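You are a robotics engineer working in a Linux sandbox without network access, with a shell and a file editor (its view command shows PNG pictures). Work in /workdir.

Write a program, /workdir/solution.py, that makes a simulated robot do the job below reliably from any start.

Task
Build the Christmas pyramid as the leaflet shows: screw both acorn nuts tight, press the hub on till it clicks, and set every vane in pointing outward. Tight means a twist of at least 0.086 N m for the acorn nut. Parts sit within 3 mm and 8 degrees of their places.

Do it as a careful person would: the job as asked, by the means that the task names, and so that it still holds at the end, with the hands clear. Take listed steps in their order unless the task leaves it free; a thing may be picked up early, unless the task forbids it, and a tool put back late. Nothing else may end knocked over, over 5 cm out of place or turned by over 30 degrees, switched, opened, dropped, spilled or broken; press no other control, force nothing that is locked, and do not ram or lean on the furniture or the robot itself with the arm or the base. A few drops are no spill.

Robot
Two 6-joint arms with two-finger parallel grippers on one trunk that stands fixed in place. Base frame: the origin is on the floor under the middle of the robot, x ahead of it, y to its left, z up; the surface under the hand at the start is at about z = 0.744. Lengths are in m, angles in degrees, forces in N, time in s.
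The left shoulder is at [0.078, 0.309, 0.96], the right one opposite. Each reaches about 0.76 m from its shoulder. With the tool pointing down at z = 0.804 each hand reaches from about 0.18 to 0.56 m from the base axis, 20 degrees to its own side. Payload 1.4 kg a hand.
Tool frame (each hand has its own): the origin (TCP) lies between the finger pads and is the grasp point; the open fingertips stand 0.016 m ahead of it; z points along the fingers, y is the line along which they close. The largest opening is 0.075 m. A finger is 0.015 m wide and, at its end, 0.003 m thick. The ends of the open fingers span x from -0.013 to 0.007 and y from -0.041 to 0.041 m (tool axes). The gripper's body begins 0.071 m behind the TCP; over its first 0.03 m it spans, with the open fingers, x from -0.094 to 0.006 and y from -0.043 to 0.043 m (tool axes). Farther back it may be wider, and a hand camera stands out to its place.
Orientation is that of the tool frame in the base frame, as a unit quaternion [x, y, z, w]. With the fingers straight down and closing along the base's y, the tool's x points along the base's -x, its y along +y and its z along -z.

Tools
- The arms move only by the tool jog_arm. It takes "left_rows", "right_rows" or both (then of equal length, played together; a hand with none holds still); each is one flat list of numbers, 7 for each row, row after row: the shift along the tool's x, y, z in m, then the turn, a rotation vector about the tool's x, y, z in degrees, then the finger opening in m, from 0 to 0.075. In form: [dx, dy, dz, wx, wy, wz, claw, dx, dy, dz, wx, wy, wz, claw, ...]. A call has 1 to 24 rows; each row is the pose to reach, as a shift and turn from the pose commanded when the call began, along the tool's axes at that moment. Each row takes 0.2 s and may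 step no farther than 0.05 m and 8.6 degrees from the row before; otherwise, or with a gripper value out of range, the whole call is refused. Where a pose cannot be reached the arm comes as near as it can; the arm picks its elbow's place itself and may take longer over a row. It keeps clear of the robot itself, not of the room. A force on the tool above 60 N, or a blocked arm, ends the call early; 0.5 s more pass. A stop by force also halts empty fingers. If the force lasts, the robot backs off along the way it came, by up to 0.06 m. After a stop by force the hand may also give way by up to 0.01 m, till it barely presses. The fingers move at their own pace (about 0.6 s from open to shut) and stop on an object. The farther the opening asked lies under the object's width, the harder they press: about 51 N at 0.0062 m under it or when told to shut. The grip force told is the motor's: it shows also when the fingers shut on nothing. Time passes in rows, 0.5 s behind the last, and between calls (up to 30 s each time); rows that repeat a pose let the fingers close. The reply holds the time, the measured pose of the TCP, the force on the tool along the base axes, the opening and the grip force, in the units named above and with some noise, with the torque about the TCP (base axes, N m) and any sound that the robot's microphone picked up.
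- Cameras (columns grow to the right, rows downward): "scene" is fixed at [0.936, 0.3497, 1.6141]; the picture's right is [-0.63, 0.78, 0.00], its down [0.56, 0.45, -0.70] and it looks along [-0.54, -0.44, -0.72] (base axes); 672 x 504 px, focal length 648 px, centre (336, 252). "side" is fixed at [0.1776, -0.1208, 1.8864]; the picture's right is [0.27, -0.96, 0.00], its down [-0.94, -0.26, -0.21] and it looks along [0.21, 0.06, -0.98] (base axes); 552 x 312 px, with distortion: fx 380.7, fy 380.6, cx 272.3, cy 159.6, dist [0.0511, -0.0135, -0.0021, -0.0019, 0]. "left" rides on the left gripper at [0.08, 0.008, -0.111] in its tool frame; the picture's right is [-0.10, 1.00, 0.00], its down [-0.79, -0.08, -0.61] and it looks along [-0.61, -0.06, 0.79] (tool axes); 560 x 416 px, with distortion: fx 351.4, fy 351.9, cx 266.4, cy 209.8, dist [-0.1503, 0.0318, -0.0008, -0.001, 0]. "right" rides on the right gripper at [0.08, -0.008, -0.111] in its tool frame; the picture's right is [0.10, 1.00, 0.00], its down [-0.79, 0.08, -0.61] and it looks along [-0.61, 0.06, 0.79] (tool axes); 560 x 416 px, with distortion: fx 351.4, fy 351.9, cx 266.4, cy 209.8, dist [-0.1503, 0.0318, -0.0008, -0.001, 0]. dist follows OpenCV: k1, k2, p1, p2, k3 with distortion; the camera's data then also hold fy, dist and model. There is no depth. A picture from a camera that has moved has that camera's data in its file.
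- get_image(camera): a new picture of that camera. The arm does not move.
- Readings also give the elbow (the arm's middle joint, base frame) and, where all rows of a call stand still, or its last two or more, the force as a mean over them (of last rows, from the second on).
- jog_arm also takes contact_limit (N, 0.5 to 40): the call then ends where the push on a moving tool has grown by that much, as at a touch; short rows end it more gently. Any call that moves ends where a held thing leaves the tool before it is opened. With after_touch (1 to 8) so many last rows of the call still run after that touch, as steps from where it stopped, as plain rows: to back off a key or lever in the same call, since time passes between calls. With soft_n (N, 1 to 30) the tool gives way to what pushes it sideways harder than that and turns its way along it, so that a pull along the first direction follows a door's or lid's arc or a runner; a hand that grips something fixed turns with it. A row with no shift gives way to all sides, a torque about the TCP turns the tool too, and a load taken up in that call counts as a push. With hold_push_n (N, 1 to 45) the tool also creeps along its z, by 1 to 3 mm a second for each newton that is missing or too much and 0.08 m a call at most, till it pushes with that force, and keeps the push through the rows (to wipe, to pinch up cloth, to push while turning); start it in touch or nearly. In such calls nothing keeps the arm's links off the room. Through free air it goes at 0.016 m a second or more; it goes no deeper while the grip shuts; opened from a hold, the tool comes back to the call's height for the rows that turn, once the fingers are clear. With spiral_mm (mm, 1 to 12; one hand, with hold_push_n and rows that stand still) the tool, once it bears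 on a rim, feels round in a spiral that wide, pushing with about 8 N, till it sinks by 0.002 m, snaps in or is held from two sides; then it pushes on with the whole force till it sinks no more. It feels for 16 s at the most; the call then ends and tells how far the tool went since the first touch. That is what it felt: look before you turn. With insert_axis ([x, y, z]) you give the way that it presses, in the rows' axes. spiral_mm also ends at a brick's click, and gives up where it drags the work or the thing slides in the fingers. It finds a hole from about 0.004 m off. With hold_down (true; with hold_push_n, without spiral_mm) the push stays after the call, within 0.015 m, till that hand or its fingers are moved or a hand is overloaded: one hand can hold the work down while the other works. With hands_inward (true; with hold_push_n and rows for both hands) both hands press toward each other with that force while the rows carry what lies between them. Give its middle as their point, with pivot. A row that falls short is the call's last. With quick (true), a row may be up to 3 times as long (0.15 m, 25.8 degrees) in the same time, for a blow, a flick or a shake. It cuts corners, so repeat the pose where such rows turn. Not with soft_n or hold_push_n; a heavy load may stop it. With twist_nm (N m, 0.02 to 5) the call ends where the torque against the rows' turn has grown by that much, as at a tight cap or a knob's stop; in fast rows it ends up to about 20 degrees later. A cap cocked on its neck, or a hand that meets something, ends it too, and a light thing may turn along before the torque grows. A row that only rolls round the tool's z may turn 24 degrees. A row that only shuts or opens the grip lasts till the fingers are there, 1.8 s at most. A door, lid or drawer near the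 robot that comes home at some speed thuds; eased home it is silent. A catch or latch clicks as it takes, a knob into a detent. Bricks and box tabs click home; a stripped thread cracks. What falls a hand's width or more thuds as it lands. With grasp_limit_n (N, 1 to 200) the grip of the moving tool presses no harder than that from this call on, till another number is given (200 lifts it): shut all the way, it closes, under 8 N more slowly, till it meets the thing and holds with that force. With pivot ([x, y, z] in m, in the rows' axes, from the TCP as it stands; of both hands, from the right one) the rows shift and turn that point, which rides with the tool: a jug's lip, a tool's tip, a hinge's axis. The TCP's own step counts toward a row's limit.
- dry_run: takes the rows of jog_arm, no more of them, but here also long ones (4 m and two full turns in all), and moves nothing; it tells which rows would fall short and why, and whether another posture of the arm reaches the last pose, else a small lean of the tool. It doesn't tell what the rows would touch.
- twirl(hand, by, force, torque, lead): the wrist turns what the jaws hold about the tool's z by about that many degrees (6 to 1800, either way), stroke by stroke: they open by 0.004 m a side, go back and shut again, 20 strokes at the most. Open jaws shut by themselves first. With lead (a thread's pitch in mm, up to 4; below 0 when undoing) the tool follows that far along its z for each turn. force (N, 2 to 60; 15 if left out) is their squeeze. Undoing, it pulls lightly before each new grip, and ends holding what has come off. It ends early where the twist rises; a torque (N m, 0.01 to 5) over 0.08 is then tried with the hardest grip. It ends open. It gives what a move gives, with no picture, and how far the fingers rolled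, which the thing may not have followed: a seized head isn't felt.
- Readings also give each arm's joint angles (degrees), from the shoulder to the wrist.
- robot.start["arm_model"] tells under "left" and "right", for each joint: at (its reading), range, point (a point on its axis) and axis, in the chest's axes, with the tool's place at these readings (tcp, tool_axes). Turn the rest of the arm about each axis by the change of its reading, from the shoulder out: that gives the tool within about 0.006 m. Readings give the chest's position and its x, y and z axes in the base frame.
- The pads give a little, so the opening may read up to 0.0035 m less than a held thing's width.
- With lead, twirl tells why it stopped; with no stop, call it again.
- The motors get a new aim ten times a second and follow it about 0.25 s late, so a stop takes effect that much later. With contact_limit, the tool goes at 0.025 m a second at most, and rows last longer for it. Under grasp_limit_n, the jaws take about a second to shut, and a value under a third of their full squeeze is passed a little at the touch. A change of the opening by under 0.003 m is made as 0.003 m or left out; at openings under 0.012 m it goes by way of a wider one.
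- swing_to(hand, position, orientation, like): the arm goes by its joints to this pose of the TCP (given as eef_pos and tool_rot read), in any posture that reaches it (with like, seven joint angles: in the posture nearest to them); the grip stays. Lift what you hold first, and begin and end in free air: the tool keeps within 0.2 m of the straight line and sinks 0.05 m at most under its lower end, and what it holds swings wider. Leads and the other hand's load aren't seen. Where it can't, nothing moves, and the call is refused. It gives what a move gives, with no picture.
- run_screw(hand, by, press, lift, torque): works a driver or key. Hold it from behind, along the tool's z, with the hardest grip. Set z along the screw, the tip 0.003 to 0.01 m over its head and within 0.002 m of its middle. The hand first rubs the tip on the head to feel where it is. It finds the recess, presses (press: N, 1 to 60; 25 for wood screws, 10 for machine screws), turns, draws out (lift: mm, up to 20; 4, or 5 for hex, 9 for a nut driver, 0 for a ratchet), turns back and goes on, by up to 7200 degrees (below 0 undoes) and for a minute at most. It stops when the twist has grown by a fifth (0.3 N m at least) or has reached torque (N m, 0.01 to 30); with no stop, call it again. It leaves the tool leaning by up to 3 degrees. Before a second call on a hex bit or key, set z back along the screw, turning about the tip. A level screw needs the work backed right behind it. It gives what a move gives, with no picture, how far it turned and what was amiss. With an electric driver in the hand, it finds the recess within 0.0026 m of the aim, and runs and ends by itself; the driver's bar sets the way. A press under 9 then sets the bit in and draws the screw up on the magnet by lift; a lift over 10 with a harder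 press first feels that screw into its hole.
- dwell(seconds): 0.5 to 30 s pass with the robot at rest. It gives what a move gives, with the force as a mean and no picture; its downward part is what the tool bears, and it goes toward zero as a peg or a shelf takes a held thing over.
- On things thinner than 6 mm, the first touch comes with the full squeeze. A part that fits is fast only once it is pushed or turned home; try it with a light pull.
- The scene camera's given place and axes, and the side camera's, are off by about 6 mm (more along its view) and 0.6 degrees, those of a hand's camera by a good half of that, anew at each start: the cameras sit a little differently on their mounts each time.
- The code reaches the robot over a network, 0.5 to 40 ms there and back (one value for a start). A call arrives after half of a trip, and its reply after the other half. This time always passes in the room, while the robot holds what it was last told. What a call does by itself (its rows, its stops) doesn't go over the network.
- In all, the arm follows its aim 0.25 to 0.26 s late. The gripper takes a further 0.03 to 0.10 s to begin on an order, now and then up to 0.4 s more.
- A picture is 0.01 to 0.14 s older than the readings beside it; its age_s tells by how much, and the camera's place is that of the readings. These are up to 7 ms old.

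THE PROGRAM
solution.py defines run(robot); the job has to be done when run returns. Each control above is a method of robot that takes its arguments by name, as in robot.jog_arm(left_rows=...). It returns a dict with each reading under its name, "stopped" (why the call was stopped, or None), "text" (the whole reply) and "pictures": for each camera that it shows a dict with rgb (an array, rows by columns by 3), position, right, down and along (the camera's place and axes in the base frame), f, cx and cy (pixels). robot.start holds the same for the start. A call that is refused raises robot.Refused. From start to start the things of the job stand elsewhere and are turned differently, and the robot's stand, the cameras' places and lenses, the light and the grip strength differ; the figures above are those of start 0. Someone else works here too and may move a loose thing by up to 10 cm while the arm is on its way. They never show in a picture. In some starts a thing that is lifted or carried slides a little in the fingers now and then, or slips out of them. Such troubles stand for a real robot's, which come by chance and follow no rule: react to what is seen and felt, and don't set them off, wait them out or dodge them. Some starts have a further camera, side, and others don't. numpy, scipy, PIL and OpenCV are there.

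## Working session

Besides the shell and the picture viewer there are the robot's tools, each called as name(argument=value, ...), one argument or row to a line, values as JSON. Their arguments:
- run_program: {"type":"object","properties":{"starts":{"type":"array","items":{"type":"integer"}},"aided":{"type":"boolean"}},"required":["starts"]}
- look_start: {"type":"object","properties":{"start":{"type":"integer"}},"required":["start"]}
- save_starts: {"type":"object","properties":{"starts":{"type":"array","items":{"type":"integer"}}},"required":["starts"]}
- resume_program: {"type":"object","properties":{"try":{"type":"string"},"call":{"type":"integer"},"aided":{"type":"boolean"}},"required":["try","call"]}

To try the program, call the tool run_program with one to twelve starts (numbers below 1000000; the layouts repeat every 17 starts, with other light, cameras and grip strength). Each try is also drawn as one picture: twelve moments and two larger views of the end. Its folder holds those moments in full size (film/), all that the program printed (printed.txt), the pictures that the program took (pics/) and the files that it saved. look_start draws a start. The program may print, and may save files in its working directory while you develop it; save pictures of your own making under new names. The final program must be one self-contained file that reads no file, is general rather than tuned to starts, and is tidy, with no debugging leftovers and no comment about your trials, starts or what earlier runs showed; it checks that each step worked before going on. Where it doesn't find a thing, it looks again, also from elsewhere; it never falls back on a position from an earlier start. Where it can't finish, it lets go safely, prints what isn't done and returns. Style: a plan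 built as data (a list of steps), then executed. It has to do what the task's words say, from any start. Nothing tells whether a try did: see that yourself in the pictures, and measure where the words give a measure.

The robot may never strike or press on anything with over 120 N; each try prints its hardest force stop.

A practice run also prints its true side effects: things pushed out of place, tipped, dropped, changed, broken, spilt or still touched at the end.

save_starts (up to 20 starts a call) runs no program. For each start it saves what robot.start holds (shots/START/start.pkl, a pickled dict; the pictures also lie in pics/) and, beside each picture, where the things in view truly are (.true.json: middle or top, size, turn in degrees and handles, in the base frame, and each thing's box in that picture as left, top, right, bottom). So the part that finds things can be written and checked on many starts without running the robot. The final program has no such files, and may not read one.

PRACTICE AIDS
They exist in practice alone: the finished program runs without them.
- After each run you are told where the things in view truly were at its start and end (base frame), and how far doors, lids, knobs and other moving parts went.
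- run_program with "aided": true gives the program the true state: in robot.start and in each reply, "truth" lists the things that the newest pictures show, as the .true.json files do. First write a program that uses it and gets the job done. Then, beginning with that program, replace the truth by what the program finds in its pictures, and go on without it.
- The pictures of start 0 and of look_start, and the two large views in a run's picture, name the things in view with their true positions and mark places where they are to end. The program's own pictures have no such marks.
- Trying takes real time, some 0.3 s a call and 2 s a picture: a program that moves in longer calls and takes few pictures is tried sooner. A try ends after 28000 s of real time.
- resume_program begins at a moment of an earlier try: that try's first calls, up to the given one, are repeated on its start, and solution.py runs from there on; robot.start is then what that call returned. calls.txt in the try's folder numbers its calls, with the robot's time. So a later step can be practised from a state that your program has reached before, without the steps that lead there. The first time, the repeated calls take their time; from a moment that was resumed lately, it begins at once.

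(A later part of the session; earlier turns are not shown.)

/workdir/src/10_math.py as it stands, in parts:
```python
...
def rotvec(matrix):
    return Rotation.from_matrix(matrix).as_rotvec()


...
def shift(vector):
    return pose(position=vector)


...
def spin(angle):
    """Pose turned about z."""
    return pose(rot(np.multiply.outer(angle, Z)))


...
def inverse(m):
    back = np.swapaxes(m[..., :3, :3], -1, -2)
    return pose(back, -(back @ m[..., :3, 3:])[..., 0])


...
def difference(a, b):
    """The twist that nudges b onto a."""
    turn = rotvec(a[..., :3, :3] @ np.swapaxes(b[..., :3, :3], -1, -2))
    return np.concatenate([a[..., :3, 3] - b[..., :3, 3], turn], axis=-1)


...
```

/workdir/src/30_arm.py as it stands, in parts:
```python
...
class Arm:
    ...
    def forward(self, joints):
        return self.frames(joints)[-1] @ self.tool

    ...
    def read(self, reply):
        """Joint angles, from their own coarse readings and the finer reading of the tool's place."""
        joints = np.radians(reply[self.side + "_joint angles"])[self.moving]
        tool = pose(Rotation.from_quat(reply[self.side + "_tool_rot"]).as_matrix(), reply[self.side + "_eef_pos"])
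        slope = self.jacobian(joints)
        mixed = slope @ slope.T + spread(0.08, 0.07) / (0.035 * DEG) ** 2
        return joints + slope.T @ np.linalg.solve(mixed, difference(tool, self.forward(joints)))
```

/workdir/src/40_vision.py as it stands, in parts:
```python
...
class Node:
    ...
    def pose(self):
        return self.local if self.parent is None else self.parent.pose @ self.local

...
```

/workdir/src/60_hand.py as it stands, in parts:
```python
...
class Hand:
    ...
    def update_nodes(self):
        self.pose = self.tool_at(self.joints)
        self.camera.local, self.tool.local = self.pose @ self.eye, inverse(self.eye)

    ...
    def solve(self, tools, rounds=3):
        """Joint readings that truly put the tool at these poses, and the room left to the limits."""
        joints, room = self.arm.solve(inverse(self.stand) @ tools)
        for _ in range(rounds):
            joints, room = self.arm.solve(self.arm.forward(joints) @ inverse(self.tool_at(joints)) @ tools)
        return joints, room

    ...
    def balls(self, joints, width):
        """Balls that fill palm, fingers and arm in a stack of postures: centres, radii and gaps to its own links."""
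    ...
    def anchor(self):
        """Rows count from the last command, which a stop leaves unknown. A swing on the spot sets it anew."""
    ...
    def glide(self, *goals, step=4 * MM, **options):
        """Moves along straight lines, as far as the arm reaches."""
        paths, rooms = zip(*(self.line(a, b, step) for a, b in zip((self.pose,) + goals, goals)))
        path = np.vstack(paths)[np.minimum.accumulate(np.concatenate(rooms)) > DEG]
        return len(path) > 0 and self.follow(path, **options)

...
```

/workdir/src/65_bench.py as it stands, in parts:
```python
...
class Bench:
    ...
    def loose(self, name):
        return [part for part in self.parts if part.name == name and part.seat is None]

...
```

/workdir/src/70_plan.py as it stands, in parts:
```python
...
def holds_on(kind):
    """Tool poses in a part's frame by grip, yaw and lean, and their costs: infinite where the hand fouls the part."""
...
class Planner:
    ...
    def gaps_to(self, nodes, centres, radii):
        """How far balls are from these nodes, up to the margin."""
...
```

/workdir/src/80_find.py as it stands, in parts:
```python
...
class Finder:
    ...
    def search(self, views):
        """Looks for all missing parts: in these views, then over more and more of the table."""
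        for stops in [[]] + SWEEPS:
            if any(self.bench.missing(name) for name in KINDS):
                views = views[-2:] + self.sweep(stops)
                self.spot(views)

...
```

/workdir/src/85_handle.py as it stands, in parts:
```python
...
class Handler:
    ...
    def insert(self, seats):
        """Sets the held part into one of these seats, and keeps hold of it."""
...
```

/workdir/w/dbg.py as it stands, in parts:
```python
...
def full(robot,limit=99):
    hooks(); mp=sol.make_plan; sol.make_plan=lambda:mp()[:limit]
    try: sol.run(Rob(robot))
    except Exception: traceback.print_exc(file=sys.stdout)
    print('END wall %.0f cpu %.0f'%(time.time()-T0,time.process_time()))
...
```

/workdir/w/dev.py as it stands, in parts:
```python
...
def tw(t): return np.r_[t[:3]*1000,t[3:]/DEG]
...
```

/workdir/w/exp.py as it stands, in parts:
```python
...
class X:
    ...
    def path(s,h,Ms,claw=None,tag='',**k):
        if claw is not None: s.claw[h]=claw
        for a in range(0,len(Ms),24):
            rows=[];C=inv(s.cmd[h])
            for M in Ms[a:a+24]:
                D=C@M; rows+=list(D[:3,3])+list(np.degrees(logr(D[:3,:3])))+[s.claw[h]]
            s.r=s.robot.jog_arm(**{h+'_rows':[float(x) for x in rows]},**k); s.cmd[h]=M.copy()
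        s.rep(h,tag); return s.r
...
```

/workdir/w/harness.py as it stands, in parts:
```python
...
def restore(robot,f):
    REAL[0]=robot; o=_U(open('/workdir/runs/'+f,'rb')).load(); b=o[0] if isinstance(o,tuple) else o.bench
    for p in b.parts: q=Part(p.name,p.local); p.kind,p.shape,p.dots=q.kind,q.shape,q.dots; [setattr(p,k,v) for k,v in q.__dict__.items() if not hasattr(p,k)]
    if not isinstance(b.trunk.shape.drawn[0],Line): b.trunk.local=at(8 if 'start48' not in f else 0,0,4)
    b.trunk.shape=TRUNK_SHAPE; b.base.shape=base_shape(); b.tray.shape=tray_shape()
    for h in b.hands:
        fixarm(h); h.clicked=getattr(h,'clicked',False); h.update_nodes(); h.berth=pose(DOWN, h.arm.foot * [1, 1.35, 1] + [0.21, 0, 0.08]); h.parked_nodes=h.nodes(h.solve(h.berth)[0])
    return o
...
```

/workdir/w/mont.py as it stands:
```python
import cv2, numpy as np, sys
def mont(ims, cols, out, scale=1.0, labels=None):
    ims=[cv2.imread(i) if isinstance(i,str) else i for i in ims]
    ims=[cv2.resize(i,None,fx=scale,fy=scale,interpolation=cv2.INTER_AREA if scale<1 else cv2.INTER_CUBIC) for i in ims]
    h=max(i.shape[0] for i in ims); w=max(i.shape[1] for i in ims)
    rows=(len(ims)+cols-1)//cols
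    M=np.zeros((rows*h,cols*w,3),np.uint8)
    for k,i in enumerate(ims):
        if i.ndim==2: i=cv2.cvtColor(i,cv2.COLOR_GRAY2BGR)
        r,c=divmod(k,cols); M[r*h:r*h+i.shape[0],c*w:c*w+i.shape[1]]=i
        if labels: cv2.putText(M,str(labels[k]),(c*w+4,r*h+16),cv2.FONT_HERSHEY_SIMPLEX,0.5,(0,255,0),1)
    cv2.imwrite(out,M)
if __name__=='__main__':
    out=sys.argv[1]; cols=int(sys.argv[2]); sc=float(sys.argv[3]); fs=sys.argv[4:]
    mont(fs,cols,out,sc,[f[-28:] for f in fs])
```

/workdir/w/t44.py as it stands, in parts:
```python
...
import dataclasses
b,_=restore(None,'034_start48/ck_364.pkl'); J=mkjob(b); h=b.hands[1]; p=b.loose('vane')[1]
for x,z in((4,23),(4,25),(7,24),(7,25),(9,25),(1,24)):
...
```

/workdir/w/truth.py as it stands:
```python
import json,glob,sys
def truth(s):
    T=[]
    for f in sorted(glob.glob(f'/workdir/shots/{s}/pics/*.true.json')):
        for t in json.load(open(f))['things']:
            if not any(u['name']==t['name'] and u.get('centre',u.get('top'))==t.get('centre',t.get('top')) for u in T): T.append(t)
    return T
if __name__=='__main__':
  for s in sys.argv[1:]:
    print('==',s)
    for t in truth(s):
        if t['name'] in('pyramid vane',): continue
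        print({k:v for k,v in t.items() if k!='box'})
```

```bash
cd /workdir; cat solution.py; cp solution.py w/stub_full.py; cat > solution.py <<'E'
import sys; sys.path.insert(0,'/workdir/w')
from harness import *
import re
def run(robot):
    sys.stdout=open('log.txt','w',buffering=1)
    b=Bench(robot); h=b.hands[1]; h.state*=0; h.update_nodes(); P=Planner(b); b.trunk.local=np.eye(4)
    def probe(tools):
        steps=inverse(h.command)@np.array(tools); rows=np.c_[steps[:,:3,3],rotvec(steps[:,:3,:3])/DEG,np.full(len(steps),.03)]
        r=robot.dry_run(right_rows=rows.ravel().tolist()); q,room=h.arm.solve(np.array(tools)); c,rad,own=h.balls(q,.03)
        print('own',np.round(own.min(1)/MM),'\nshelf',np.round(P.gaps_to([b.trunk],c,rad).min(1)/MM),'\nroom',np.round(room/DEG),'\n',r['text'][:420])
    L=lambda l:pose(rot(-l*DEG*Y)@DOWN)
    probe([at(x,-309,815)@L(-14) for x in(340,280,250,240,230,220,210,200,195,190,185,180)])
    probe([at(x,-309,900)@L(-14) for x in(340,280,250,240,230,220,210,200,190,180,170,160,150)])
    probe([at(x,-309,900)@L(0) for x in(340,280,260,250,240,230,220,210,200,190,180,170)])
    probe([at(x,-50,780)@spin(90*DEG)@L(0) for x in(340,280,240,230,220,215,210,205,200,195,190)])
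E
```

```text
import sys; sys.path.insert(0,'/workdir/w')
import dbg
def run(robot): dbg.full(robot)
```

run_program(
  starts=[14],
)

```text
start 14: the program ran to its end; ended at 0 s after 4 calls; force stops 0; side effects: none; picture: runs/035_start14/film.png
truly, at the start (base frame, m): carousel with spindle middle [0.457, 0.132, 0.831], turned -65.0 degrees; turned angel middle [0.43, 0.233, 0.777], turned 52.0 degrees; turned spruce middle [0.373, 0.353, 0.765], turned 45.0 degrees; turned pillar middle [0.485, 0.23, 0.825], turned -95.0 degrees; turned pillar middle [0.49, 0.29, 0.825], turned -95.0 degrees; cross beam middle [0.212, -0.048, 0.765], turned -95.0 degrees; pyramid vane middle [0.407, -0.245, 0.778], turned -5.0 degrees; pyramid vane middle [0.4, -0.325, 0.778], turned -5.0 degrees; pyramid vane middle [0.393, -0.404, 0.778], turned -5.0 degrees; pyramid vane middle [0.257, -0.232, 0.778], turned -5.0 degrees; pyramid vane middle [0.251, -0.312, 0.778], turned -5.0 degrees; pyramid vane middle [0.244, -0.392, 0.778], turned -5.0 degrees; wax tea light middle [0.215, 0.086, 0.76], turned -45.0 degrees; wax tea light middle [0.284, 0.192, 0.76], turned -65.0 degrees; wax tea light middle [0.289, 0.289, 0.76], turned 89.0 degrees; wax tea light middle [0.289, 0.358, 0.756], turned 59.0 degrees
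truly, at the end (base frame, m): carousel with spindle middle [0.457, 0.132, 0.831], turned -65.0 degrees; turned angel middle [0.43, 0.233, 0.777], turned 52.0 degrees; turned spruce middle [0.373, 0.353, 0.765], turned 45.0 degrees; turned pillar middle [0.485, 0.23, 0.825], turned -95.0 degrees; turned pillar middle [0.49, 0.29, 0.825], turned -95.0 degrees; cross beam middle [0.212, -0.048, 0.765], turned -95.0 degrees; pyramid vane middle [0.407, -0.245, 0.778], turned -5.0 degrees; pyramid vane middle [0.4, -0.325, 0.778], turned -5.0 degrees; pyramid vane middle [0.393, -0.404, 0.778], turned -5.0 degrees; pyramid vane middle [0.257, -0.232, 0.778], turned -5.0 degrees; pyramid vane middle [0.251, -0.312, 0.778], turned -5.0 degrees; pyramid vane middle [0.244, -0.392, 0.778], turned -5.0 degrees; wax tea light middle [0.215, 0.086, 0.76], turned -45.0 degrees; wax tea light middle [0.284, 0.192, 0.76], turned -65.0 degrees; wax tea light middle [0.289, 0.289, 0.76], turned 89.0 degrees; wax tea light middle [0.289, 0.358, 0.756], turned 59.0 degrees
```

```bash
cd /workdir; cat runs/035_start14/log.txt | sed -E 's/ +/ /g'
```

```text
own [ 72. 63. 39. 31. 23. 13. 3. -7. -12. -17. -22. -27.] 
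shelf [14. 14. 14. 14. 14. 14. 14. 14. 14. 14. 14. 11.] 
room [31. 38. 41. 42. 42. 40. 37. 35. 34. 33. 32. 30.] 
 right hand would fall short: row 10, 11, 12 (row 10: the arm would meet the robot's body; short by 0.006 m and 0.0 degrees; no clear posture reaches the last pose from here; it does with the tool turned by [-10.0, 11.0, 3.0] degrees about the base axes)
own [ 58. 48. 31. 24. 17. 9. 2. -5. -12. -19. -26. -32. -39.] 
shelf [14. 14. 14. 14. 14. 14. 14. 14. 14. 14. 14. 14. 14.] 
room [15. 19. 21. 21. 21. 22. 22. 22. 21. 21. 21. 20. 20.] 
 right hand would fall short: row 11, 12, 13 (row 11: the arm would meet the robot's body; short by 0.006 m and 0.0 degrees; no clear posture reaches the last pose from here; it does with the tool turned by [0.0, 15.0, 0.0] degrees about the base axes)
own [ 71. 40. 25. 17. 9. 1. -7. -15. -22. -29. -35. -40.] 
shelf [14. 14. 14. 14. 14. 14. 14. 14. 14. 14. 14. 14.] 
room [29. 31. 31. 31. 31. 30. 30. 29. 28. 28. 27. 25.] 
 right hand would fall short: row 9, 10, 11, 12 (row 9: the arm would meet the robot's body; short by 0.013 m and 0.0 degrees; no clear posture reaches the last pose from here; it does with the tool turned by [-21.0, 21.0, 0.0] degrees about the base axes)
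own [81. 84. 86. 86. 86. 86. 86. 87. 87. 87. 87.] 
shelf [ 14. 14. 14. 14. 11. 6. 1. -4. -9. -14. -19.] 
room [45. 50. 53. 54. 54. 55. 55. 55. 55. 55. 54.] 
 right hand would fall short: row 5, 6, 7, 8, 9, 10, 11 (row 5: the arm would meet the robot's body; short by 0.008 m and 0.0 degrees; no clear posture reaches the last pose from here)
```

```bash
cd /workdir; grep -A6 "== set in beam" runs/034_start46/log.txt | cut -c1-130; cat > solution.py <<'E'
import sys; sys.path.insert(0,'/workdir/w')
from harness import *
import re
def run(robot):
    sys.stdout=open('log.txt','w',buffering=1)
    b=Bench(robot); R=[]; rng=np.random.default_rng(1)
    for h in b.hands: h.state*=0; h.update_nodes()
    def probe(h,tools,w):
        steps=inverse(h.command)@np.array(tools); rows=np.c_[steps[:,:3,3],rotvec(steps[:,:3,:3])/DEG,np.full(len(steps),w)]
        try: t=robot.dry_run(**{h.side+'_rows':rows.ravel().tolist()})['text']
        except robot.Refused as e: t='REFUSED '+str(e)
        R.append((h.side,np.array(tools),w,t))
    L=lambda l:pose(rot(-l*DEG*Y)@DOWN)
    n=0
    while n<500:
        h=b.hands[rng.integers(2)]; s=1 if h.side=='left' else -1
        if n<200: T=pose(rot(rng.choice([0,9,18,27])*DEG*Y))@spin(rng.choice([90,270])*DEG)@L(rng.uniform(-40,55)); y=rng.uniform(-80,80); z=rng.uniform(770,830)
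        else: T=spin(rng.uniform(0,6.28))@L(rng.uniform(-40,55)); y=s*rng.uniform(-50,450); z=rng.uniform(755,830)
        tools=[at(330,y,z+80)@T]+[at(x,y,z)@T for x in range(330,100,-10)]
        room=np.minimum.accumulate(h.arm.solve(np.array(tools))[1]); k=int((room>2*DEG).sum())
        if k<14: continue
        n+=1; probe(h,tools[:k],rng.choice([.022,.042,.075]))
    pickle.dump((b,R),open('probe.pkl','wb'))
E
```

```text
== set in beam attempt 0 call 283 t 616 wall 836 cpu 62
 choose take beam L pose 0 grip 0 yaw 270 lean 14 cost 2.3
  look 288 l q 0.72 [ 1.   0.4 -0.2  0.1  0.2  0. ] base [ 0.  -0.3  0. ] 
  pick beam q 0.67 316 [-0.   0.4 -0.1 -0.1  0.6  0.1]
  grip 291 [0.5 1.2 0.2 0.1 0.1 0.1] w 25.4 g 27.0 F [-0.5  0.2 -0.2] T [-0.01 -0.01  0.03]
  watch 295 2 angle 93 dist 351
  look 296 r q 0.80 [ 0.5  0.6  0.5  0.1 -0.1 -0.2] base [0. 0. 0.] 
```

run_program(
  starts=[14],
)

```text
start 14: the program ran to its end; ended at 4 s after 500 calls; force stops 0; side effects: none; picture: runs/036_start14/film.png
truly, at the start (base frame, m): carousel with spindle middle [0.457, 0.132, 0.831], turned -65.0 degrees; turned angel middle [0.43, 0.233, 0.777], turned 52.0 degrees; turned spruce middle [0.373, 0.353, 0.765], turned 45.0 degrees; turned pillar middle [0.485, 0.23, 0.825], turned -95.0 degrees; turned pillar middle [0.49, 0.29, 0.825], turned -95.0 degrees; cross beam middle [0.212, -0.048, 0.765], turned -95.0 degrees; pyramid vane middle [0.407, -0.245, 0.778], turned -5.0 degrees; pyramid vane middle [0.4, -0.325, 0.778], turned -5.0 degrees; pyramid vane middle [0.393, -0.404, 0.778], turned -5.0 degrees; pyramid vane middle [0.257, -0.232, 0.778], turned -5.0 degrees; pyramid vane middle [0.251, -0.312, 0.778], turned -5.0 degrees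; pyramid vane middle [0.244, -0.392, 0.778], turned -5.0 degrees; wax tea light middle [0.215, 0.086, 0.76], turned -45.0 degrees; wax tea light middle [0.284, 0.192, 0.76], turned -65.0 degrees; wax tea light middle [0.289, 0.289, 0.76], turned 89.0 degrees; wax tea light middle [0.289, 0.358, 0.756], turned 59.0 degrees
truly, at the end (base frame, m): carousel with spindle middle [0.457, 0.132, 0.831], turned -65.0 degrees; turned angel middle [0.43, 0.233, 0.777], turned 52.0 degrees; turned spruce middle [0.373, 0.353, 0.765], turned 45.0 degrees; turned pillar middle [0.485, 0.23, 0.825], turned -95.0 degrees; turned pillar middle [0.49, 0.29, 0.825], turned -95.0 degrees; cross beam middle [0.212, -0.048, 0.765], turned -95.0 degrees; pyramid vane middle [0.407, -0.245, 0.778], turned -5.0 degrees; pyramid vane middle [0.4, -0.325, 0.778], turned -5.0 degrees; pyramid vane middle [0.393, -0.404, 0.778], turned -5.0 degrees; pyramid vane middle [0.257, -0.232, 0.778], turned -5.0 degrees; pyramid vane middle [0.251, -0.312, 0.778], turned -5.0 degrees; pyramid vane middle [0.244, -0.392, 0.778], turned -5.0 degrees; wax tea light middle [0.215, 0.086, 0.76], turned -45.0 degrees; wax tea light middle [0.284, 0.192, 0.76], turned -65.0 degrees; wax tea light middle [0.289, 0.289, 0.76], turned 89.0 degrees; wax tea light middle [0.289, 0.358, 0.756], turned 59.0 degrees
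```

```bash
cd /workdir/w; cat > t45.py <<'E'
from harness import *
import re
b,R=restore(None,'036_start14/probe.pkl'); P=Planner(b); P.MARGIN=.08; b.trunk.local=np.eye(4); D=[]; C=Counter()
for i,(side,T,w,t) in enumerate(R):
    h=b.hands[side=='right']; m=re.search(r'\(row (\d+): ([^;]*); short by ([\d.]+) m and ([\d.]+)',t)
    C[m[2] if m else t[:30]]+=1
    if not m or 'body' not in m[2] or int(m[1])<3: continue
    tool=shift(min(float(m[3]),.01)*X)@T[int(m[1])-1]; q=h.arm.solve(tool[None])[0]; c,rad,own=h.balls(q,w); g=P.gaps_to([b.trunk],c,rad)[0]
    D.append((i,h,tool,q[0],w,g.min()/MM,g.argmin(),own.min()/MM,float(m[3]),float(m[4])))
if __name__=='__main__':
    print(C)
    E=[d for d in D if d[7]>0]
    for lo,hi in((0,16),(16,18),(18,24),(24,156),(156,200)):
        for w in(.022,.042,.075):
            g=[d[5] for d in E if lo<=d[6]<hi and d[4]==w]
            if g: print(lo,hi,w,len(g),np.round(np.percentile(g,[0,10,50,90,100])))
    print('own',np.round(np.percentile([d[7] for d in D if d[5]>35],[0,10,25,50,75,90,100])),sum(d[5]>35 for d in D))
    for d in E:
        if d[0]<200 and d[2][2,3]<.785: print(d[1].side[0],'x %.0f skew %.0f lean %.0f g %.0f #%d'%(d[2][0,3]/MM,np.arcsin(abs(d[2][2,1]))/DEG,np.arcsin(-d[2][2,0])/DEG,d[5],d[6]),end='; ')
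E
python t45.py
```

```text
Traceback (most recent call last):
  File "/workdir/w/t45.py", line 3, in <module>
    b,R=restore(None,'036_start14/probe.pkl'); P=Planner(b); P.MARGIN=.08; b.trunk.local=np.eye(4); D=[]; C=Counter()
        ~~~~~~~^^^^^^^^^^^^^^^^^^^^^^^^^^^^^^
  File "/workdir/w/harness.py", line 67, in restore
    REAL[0]=robot; o=_U(open('/workdir/runs/'+f,'rb')).load(); b=o[0] if isinstance(o,tuple) else o.bench
                     ~~~~~~~~~~~~~~~~~~~~~~~~~~~~~~~~~~~~~~^^
  File "/workdir/w/harness.py", line 60, in find_class
    def find_class(s,m,n): return _Any if n in('Kind','Grip','Hold') else super().find_class(m,n)
                                                                          ~~~~~~~~~~~~~~~~~~^^^^^
AttributeError: Can't get attribute 'Robot' on <module '__main__' from '/workdir/w/t45.py'>
```

```bash
cd /workdir/w; sed -i "s/if n in('Kind','Grip','Hold') else/if n in('Kind','Grip','Hold','Robot') else/" harness.py; python t45.py
```

```text
Counter({"the arm would meet the robot's body": 333, 'the arm would meet the other arm': 166, 'every row is in reach': 1})
0 16 0.022 58 [ 1. 10. 19. 22. 26.]
0 16 0.042 48 [-10.  11.  18.  21.  23.]
0 16 0.075 2 [-4. -4. -3. -2. -2.]
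18 24 0.022 20 [-16. -14.   0.  14.  18.]
18 24 0.042 25 [-18. -15.  -7.  13.  19.]
18 24 0.075 21 [-18. -17.  -7.  -0.   1.]
24 156 0.022 15 [12. 13. 22. 29. 29.]
24 156 0.042 32 [ 3.  8. 14. 21. 23.]
24 156 0.075 97 [-1.  2.  6.  8. 11.]
156 200 0.022 1 [11. 11. 11. 11. 11.]
156 200 0.042 2 [10. 10. 11. 11. 11.]Traceback (most recent call last):
  File "/workdir/w/t45.py", line 17, in <module>
    print('own',np.round(np.percentile([d[7] for d in D if d[5]>35],[0,10,25,50,75,90,100])),sum(d[5]>35 for d in D))
                         ~~~~~~~~~~~~~^^^^^^^^^^^^^^^^^^^^^^^^^^^^^^^^^^^^^^^^^^^^^^^^^^^^^
    return _quantile_unchecked(
        a, q, axis, out, overwrite_input, method, keepdims, weights)
    return _ureduce(a,
                    func=_quantile_ureduce_func,
    ...<5 lines>...
                    overwrite_input=overwrite_input,
                    method=method)
    r = func(a, **kwargs)
    result = _quantile(arr,
                       quantiles=q,
    ...<2 lines>...
                       out=out,
                       weights=wgt)
    slices_having_nans = np.isnan(arr[-1, ...])
                                  ~~~^^^^^^^^^
IndexError: index -1 is out of bounds for axis 0 with size 0
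```

```bash
cd /workdir; python - <<'E'
s=open('solution.py').read()
s=s.replace("    n=0\n","    n=0\n    for h in b.hands: h.anchor(); h.opening=.03; h.glide(shift(.05*Z)@h.pose,h.berth,step=.02)\n").replace("rng.choice([.022,.042,.075])",".03").replace("n<500","n<400")
open('solution.py','w').write(s)
E
sed -i "s/036_start14/037_start14/; /print('own'/d" w/t45.py
```

```text
(no output)
```

run_program(
  starts=[14],
)

```text
start 14: the program ran to its end; ended at 5 s after 403 calls; force stops 0; side effects: none; picture: runs/037_start14/film.png
truly, at the start (base frame, m): carousel with spindle middle [0.457, 0.132, 0.831], turned -65.0 degrees; turned angel middle [0.43, 0.233, 0.777], turned 52.0 degrees; turned spruce middle [0.373, 0.353, 0.765], turned 45.0 degrees; turned pillar middle [0.485, 0.23, 0.825], turned -95.0 degrees; turned pillar middle [0.49, 0.29, 0.825], turned -95.0 degrees; cross beam middle [0.212, -0.048, 0.765], turned -95.0 degrees; pyramid vane middle [0.407, -0.245, 0.778], turned -5.0 degrees; pyramid vane middle [0.4, -0.325, 0.778], turned -5.0 degrees; pyramid vane middle [0.393, -0.404, 0.778], turned -5.0 degrees; pyramid vane middle [0.257, -0.232, 0.778], turned -5.0 degrees; pyramid vane middle [0.251, -0.312, 0.778], turned -5.0 degrees; pyramid vane middle [0.244, -0.392, 0.778], turned -5.0 degrees; wax tea light middle [0.215, 0.086, 0.76], turned -45.0 degrees; wax tea light middle [0.284, 0.192, 0.76], turned -65.0 degrees; wax tea light middle [0.289, 0.289, 0.76], turned 89.0 degrees; wax tea light middle [0.289, 0.358, 0.756], turned 59.0 degrees
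truly, at the end (base frame, m): carousel with spindle middle [0.457, 0.132, 0.831], turned -65.0 degrees; turned angel middle [0.43, 0.233, 0.777], turned 52.0 degrees; turned spruce middle [0.373, 0.353, 0.765], turned 45.0 degrees; turned pillar middle [0.485, 0.23, 0.825], turned -95.0 degrees; turned pillar middle [0.49, 0.29, 0.825], turned -95.0 degrees; cross beam middle [0.212, -0.048, 0.765], turned -95.0 degrees; pyramid vane middle [0.407, -0.245, 0.778], turned -5.0 degrees; pyramid vane middle [0.4, -0.325, 0.778], turned -5.0 degrees; pyramid vane middle [0.393, -0.404, 0.778], turned -5.0 degrees; pyramid vane middle [0.257, -0.232, 0.778], turned -5.0 degrees; pyramid vane middle [0.251, -0.312, 0.778], turned -5.0 degrees; pyramid vane middle [0.244, -0.392, 0.778], turned -5.0 degrees; wax tea light middle [0.215, 0.086, 0.76], turned -45.0 degrees; wax tea light middle [0.284, 0.192, 0.76], turned -65.0 degrees; wax tea light middle [0.289, 0.289, 0.76], turned 89.0 degrees; wax tea light middle [0.289, 0.358, 0.756], turned 59.0 degrees
```

```bash
cd /workdir/w; python t45.py; python - <<'E'
from harness import *
for f in('034_start46/ck_283.pkl','034_start48/ck_364.pkl'):
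    b,_=restore(None,f); p=b.loose('beam')[0]; T=holds_on(p.kind)[0]
    for h in b.hands:
        for y in(0,1):
            t=p.pose@T[0,y,list(LEANS).index(14)]; q,r=h.solve(t); print(f,h.side,y,t[:3,3]/MM,round(r/DEG),np.round(tw(difference(h.arm.forward(q),t)),1))
E
```

```text
Counter({"the arm would meet the robot's body": 291, 'the arm would meet the other arm': 106, 'joint 4 at its end (1 is at the shoulder)': 2, 'every row is in reach': 1})
r x 186 skew 18 lean 6 g -0 #15; r x 180 skew 27 lean 14 g 3 #47; r x 187 skew 18 lean 18 g -0 #15; r x 190 skew 18 lean 44 g -2 #15; r x 196 skew 9 lean 20 g -3 #15; r x 185 skew 27 lean 39 g 3 #15; l x 227 skew 0 lean 52 g 18 #12; r x 184 skew 27 lean 37 g 3 #15; r x 184 skew 27 lean 36 g 3 #43; r x 180 skew 27 lean 16 g 2 #49; r x 200 skew 9 lean 53 g -2 #15; l x 207 skew 27 lean 45 g 20 #23; r x 189 skew 18 lean 25 g 1 #15; r x 207 skew 0 lean -4 g -2 #3; r x 180 skew 27 lean 20 g 2 #49; r x 190 skew 18 lean 44 g -2 #15; r x 207 skew 0 lean 4 g -3 #3; r x 184 skew 27 lean 35 g 4 #15; r x 196 skew 9 lean 12 g -2 #15; r x 189 skew 18 lean 23 g 1 #15; l x 215 skew 18 lean 48 g 22 #12; r x 180 skew 27 lean 34 g 1 #15; r x 205 skew 0 lean 22 g -5 #3; r x 205 skew 0 lean 38 g -5 #7; l x 220 skew 9 lean 46 g 19 #12; r x 199 skew 9 lean 41 g -1 #15; r x 180 skew 27 lean 21 g 3 #56; r x 180 skew 27 lean 25 g 1 #49; r x 180 skew 27 lean 26 g 2 #48; r x 180 skew 27 lean 22 g 3 #56; 034_start46/ck_283.pkl left 0 [210.65  -4.86 777.28] -42 [ 1.  -7.6  4.  -2.4 -1.4  3.4]
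034_start46/ck_283.pkl left 1 [210.44   1.44 777.28] 53 [ -3.9 -10.3   5.6  -3.    0.3   3.5]
034_start46/ck_283.pkl right 0 [210.65  -4.86 777.28] 56 [ 8.  -4.3  1.5 -1.1  1.6  1. ]
034_start46/ck_283.pkl right 1 [210.44   1.44 777.28] -31 [ 6.1 -6.4  2.6 -1.6  2.1  0.9]
034_start48/ck_364.pkl left 0 [205.56 -57.14 777.44] -37 [-0.6 -6.2  2.6 -2.6 -1.   0.6]
034_start48/ck_364.pkl left 1 [206.08 -50.86 777.44] 65 [-1.9 -8.4  4.1 -3.1 -0.5  0.8]
034_start48/ck_364.pkl right 0 [205.56 -57.14 777.44] 40 [-10.   30.2   7.    6.5  -0.8  -0.9]
034_start48/ck_364.pkl right 1 [206.08 -50.86 777.44] -41 [-8.9 27.7  3.8  5.9 -1.2 -1.6]
```

```bash
cd /workdir && ls src w runs | head -150 && wc -l src/*
```

```text
runs:
002_start5
003_start0
004_start0
005_start5
007_start0
007_start22
007_start5
008_start22
008_start6
008_start9
009_start0
009_start22
010_start22
011_start6
012_start6
013_start6
014_start22
015_start22
016_start22
017_start22
018_start22
019_start22
020_start22
021_start22
022_start22
023_start22
024_start22
025_start22
026_start22
027_start22
028_start22
029_start0
029_start1
029_start10
029_start11
029_start12
029_start2
029_start3
029_start4
029_start6
029_start7
029_start8
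029_start9
030_start34
030_start35
030_start43
030_start47
031_start34
031_start35
031_start36
031_start37
031_start39
031_start40
031_start42
031_start43
031_start44
031_start46
031_start47
031_start48
032_start34
033_start34
034_start34
034_start35
034_start36
034_start37
034_start39
034_start40
034_start42
034_start43
034_start44
034_start46
034_start47
034_start48
035_start14
036_start14
037_start14
found0.pkl
found1.pkl
found10.pkl
found11.pkl
found12.pkl
found2.pkl
found3.pkl
found4.pkl
found6.pkl
found7.pkl
found8.pkl
found9.pkl
route1.pkl
route6.pkl

src:
10_math.py
20_shapes.py
30_arm.py
40_vision.py
50_parts.py
55_kinds.py
60_hand.py
65_bench.py
70_plan.py
80_find.py
85_handle.py
90_job.py

w:
__pycache__
a.png
a.txt
b.png
b.txt
c.png
cal.pkl
cal.py
cam0.py
cams.pkl
cams5.pkl
cb.py
crop.py
dbg.py
dev.py
e1.py
e2.py
e3.py
ex.py
exp.py
found0.pkl
found1.pkl
found10.pkl
found11.pkl
found12.pkl
found2.pkl
found3.pkl
found4.pkl
found6.pkl
found7.pkl
found8.pkl
found9.pkl
g.py
harness.py
kin.py
lg.sh
ls.sh
mock.py
mont.py
o1.txt
o2.txt
ol.sh
ov.py
   120 src/10_math.py
   192 src/20_shapes.py
    88 src/30_arm.py
   312 src/40_vision.py
    89 src/50_parts.py
   101 src/55_kinds.py
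   292 src/60_hand.py
   166 src/65_bench.py
   232 src/70_plan.py
   238 src/80_find.py
   329 src/85_handle.py
   306 src/90_job.py
  2465 total
```

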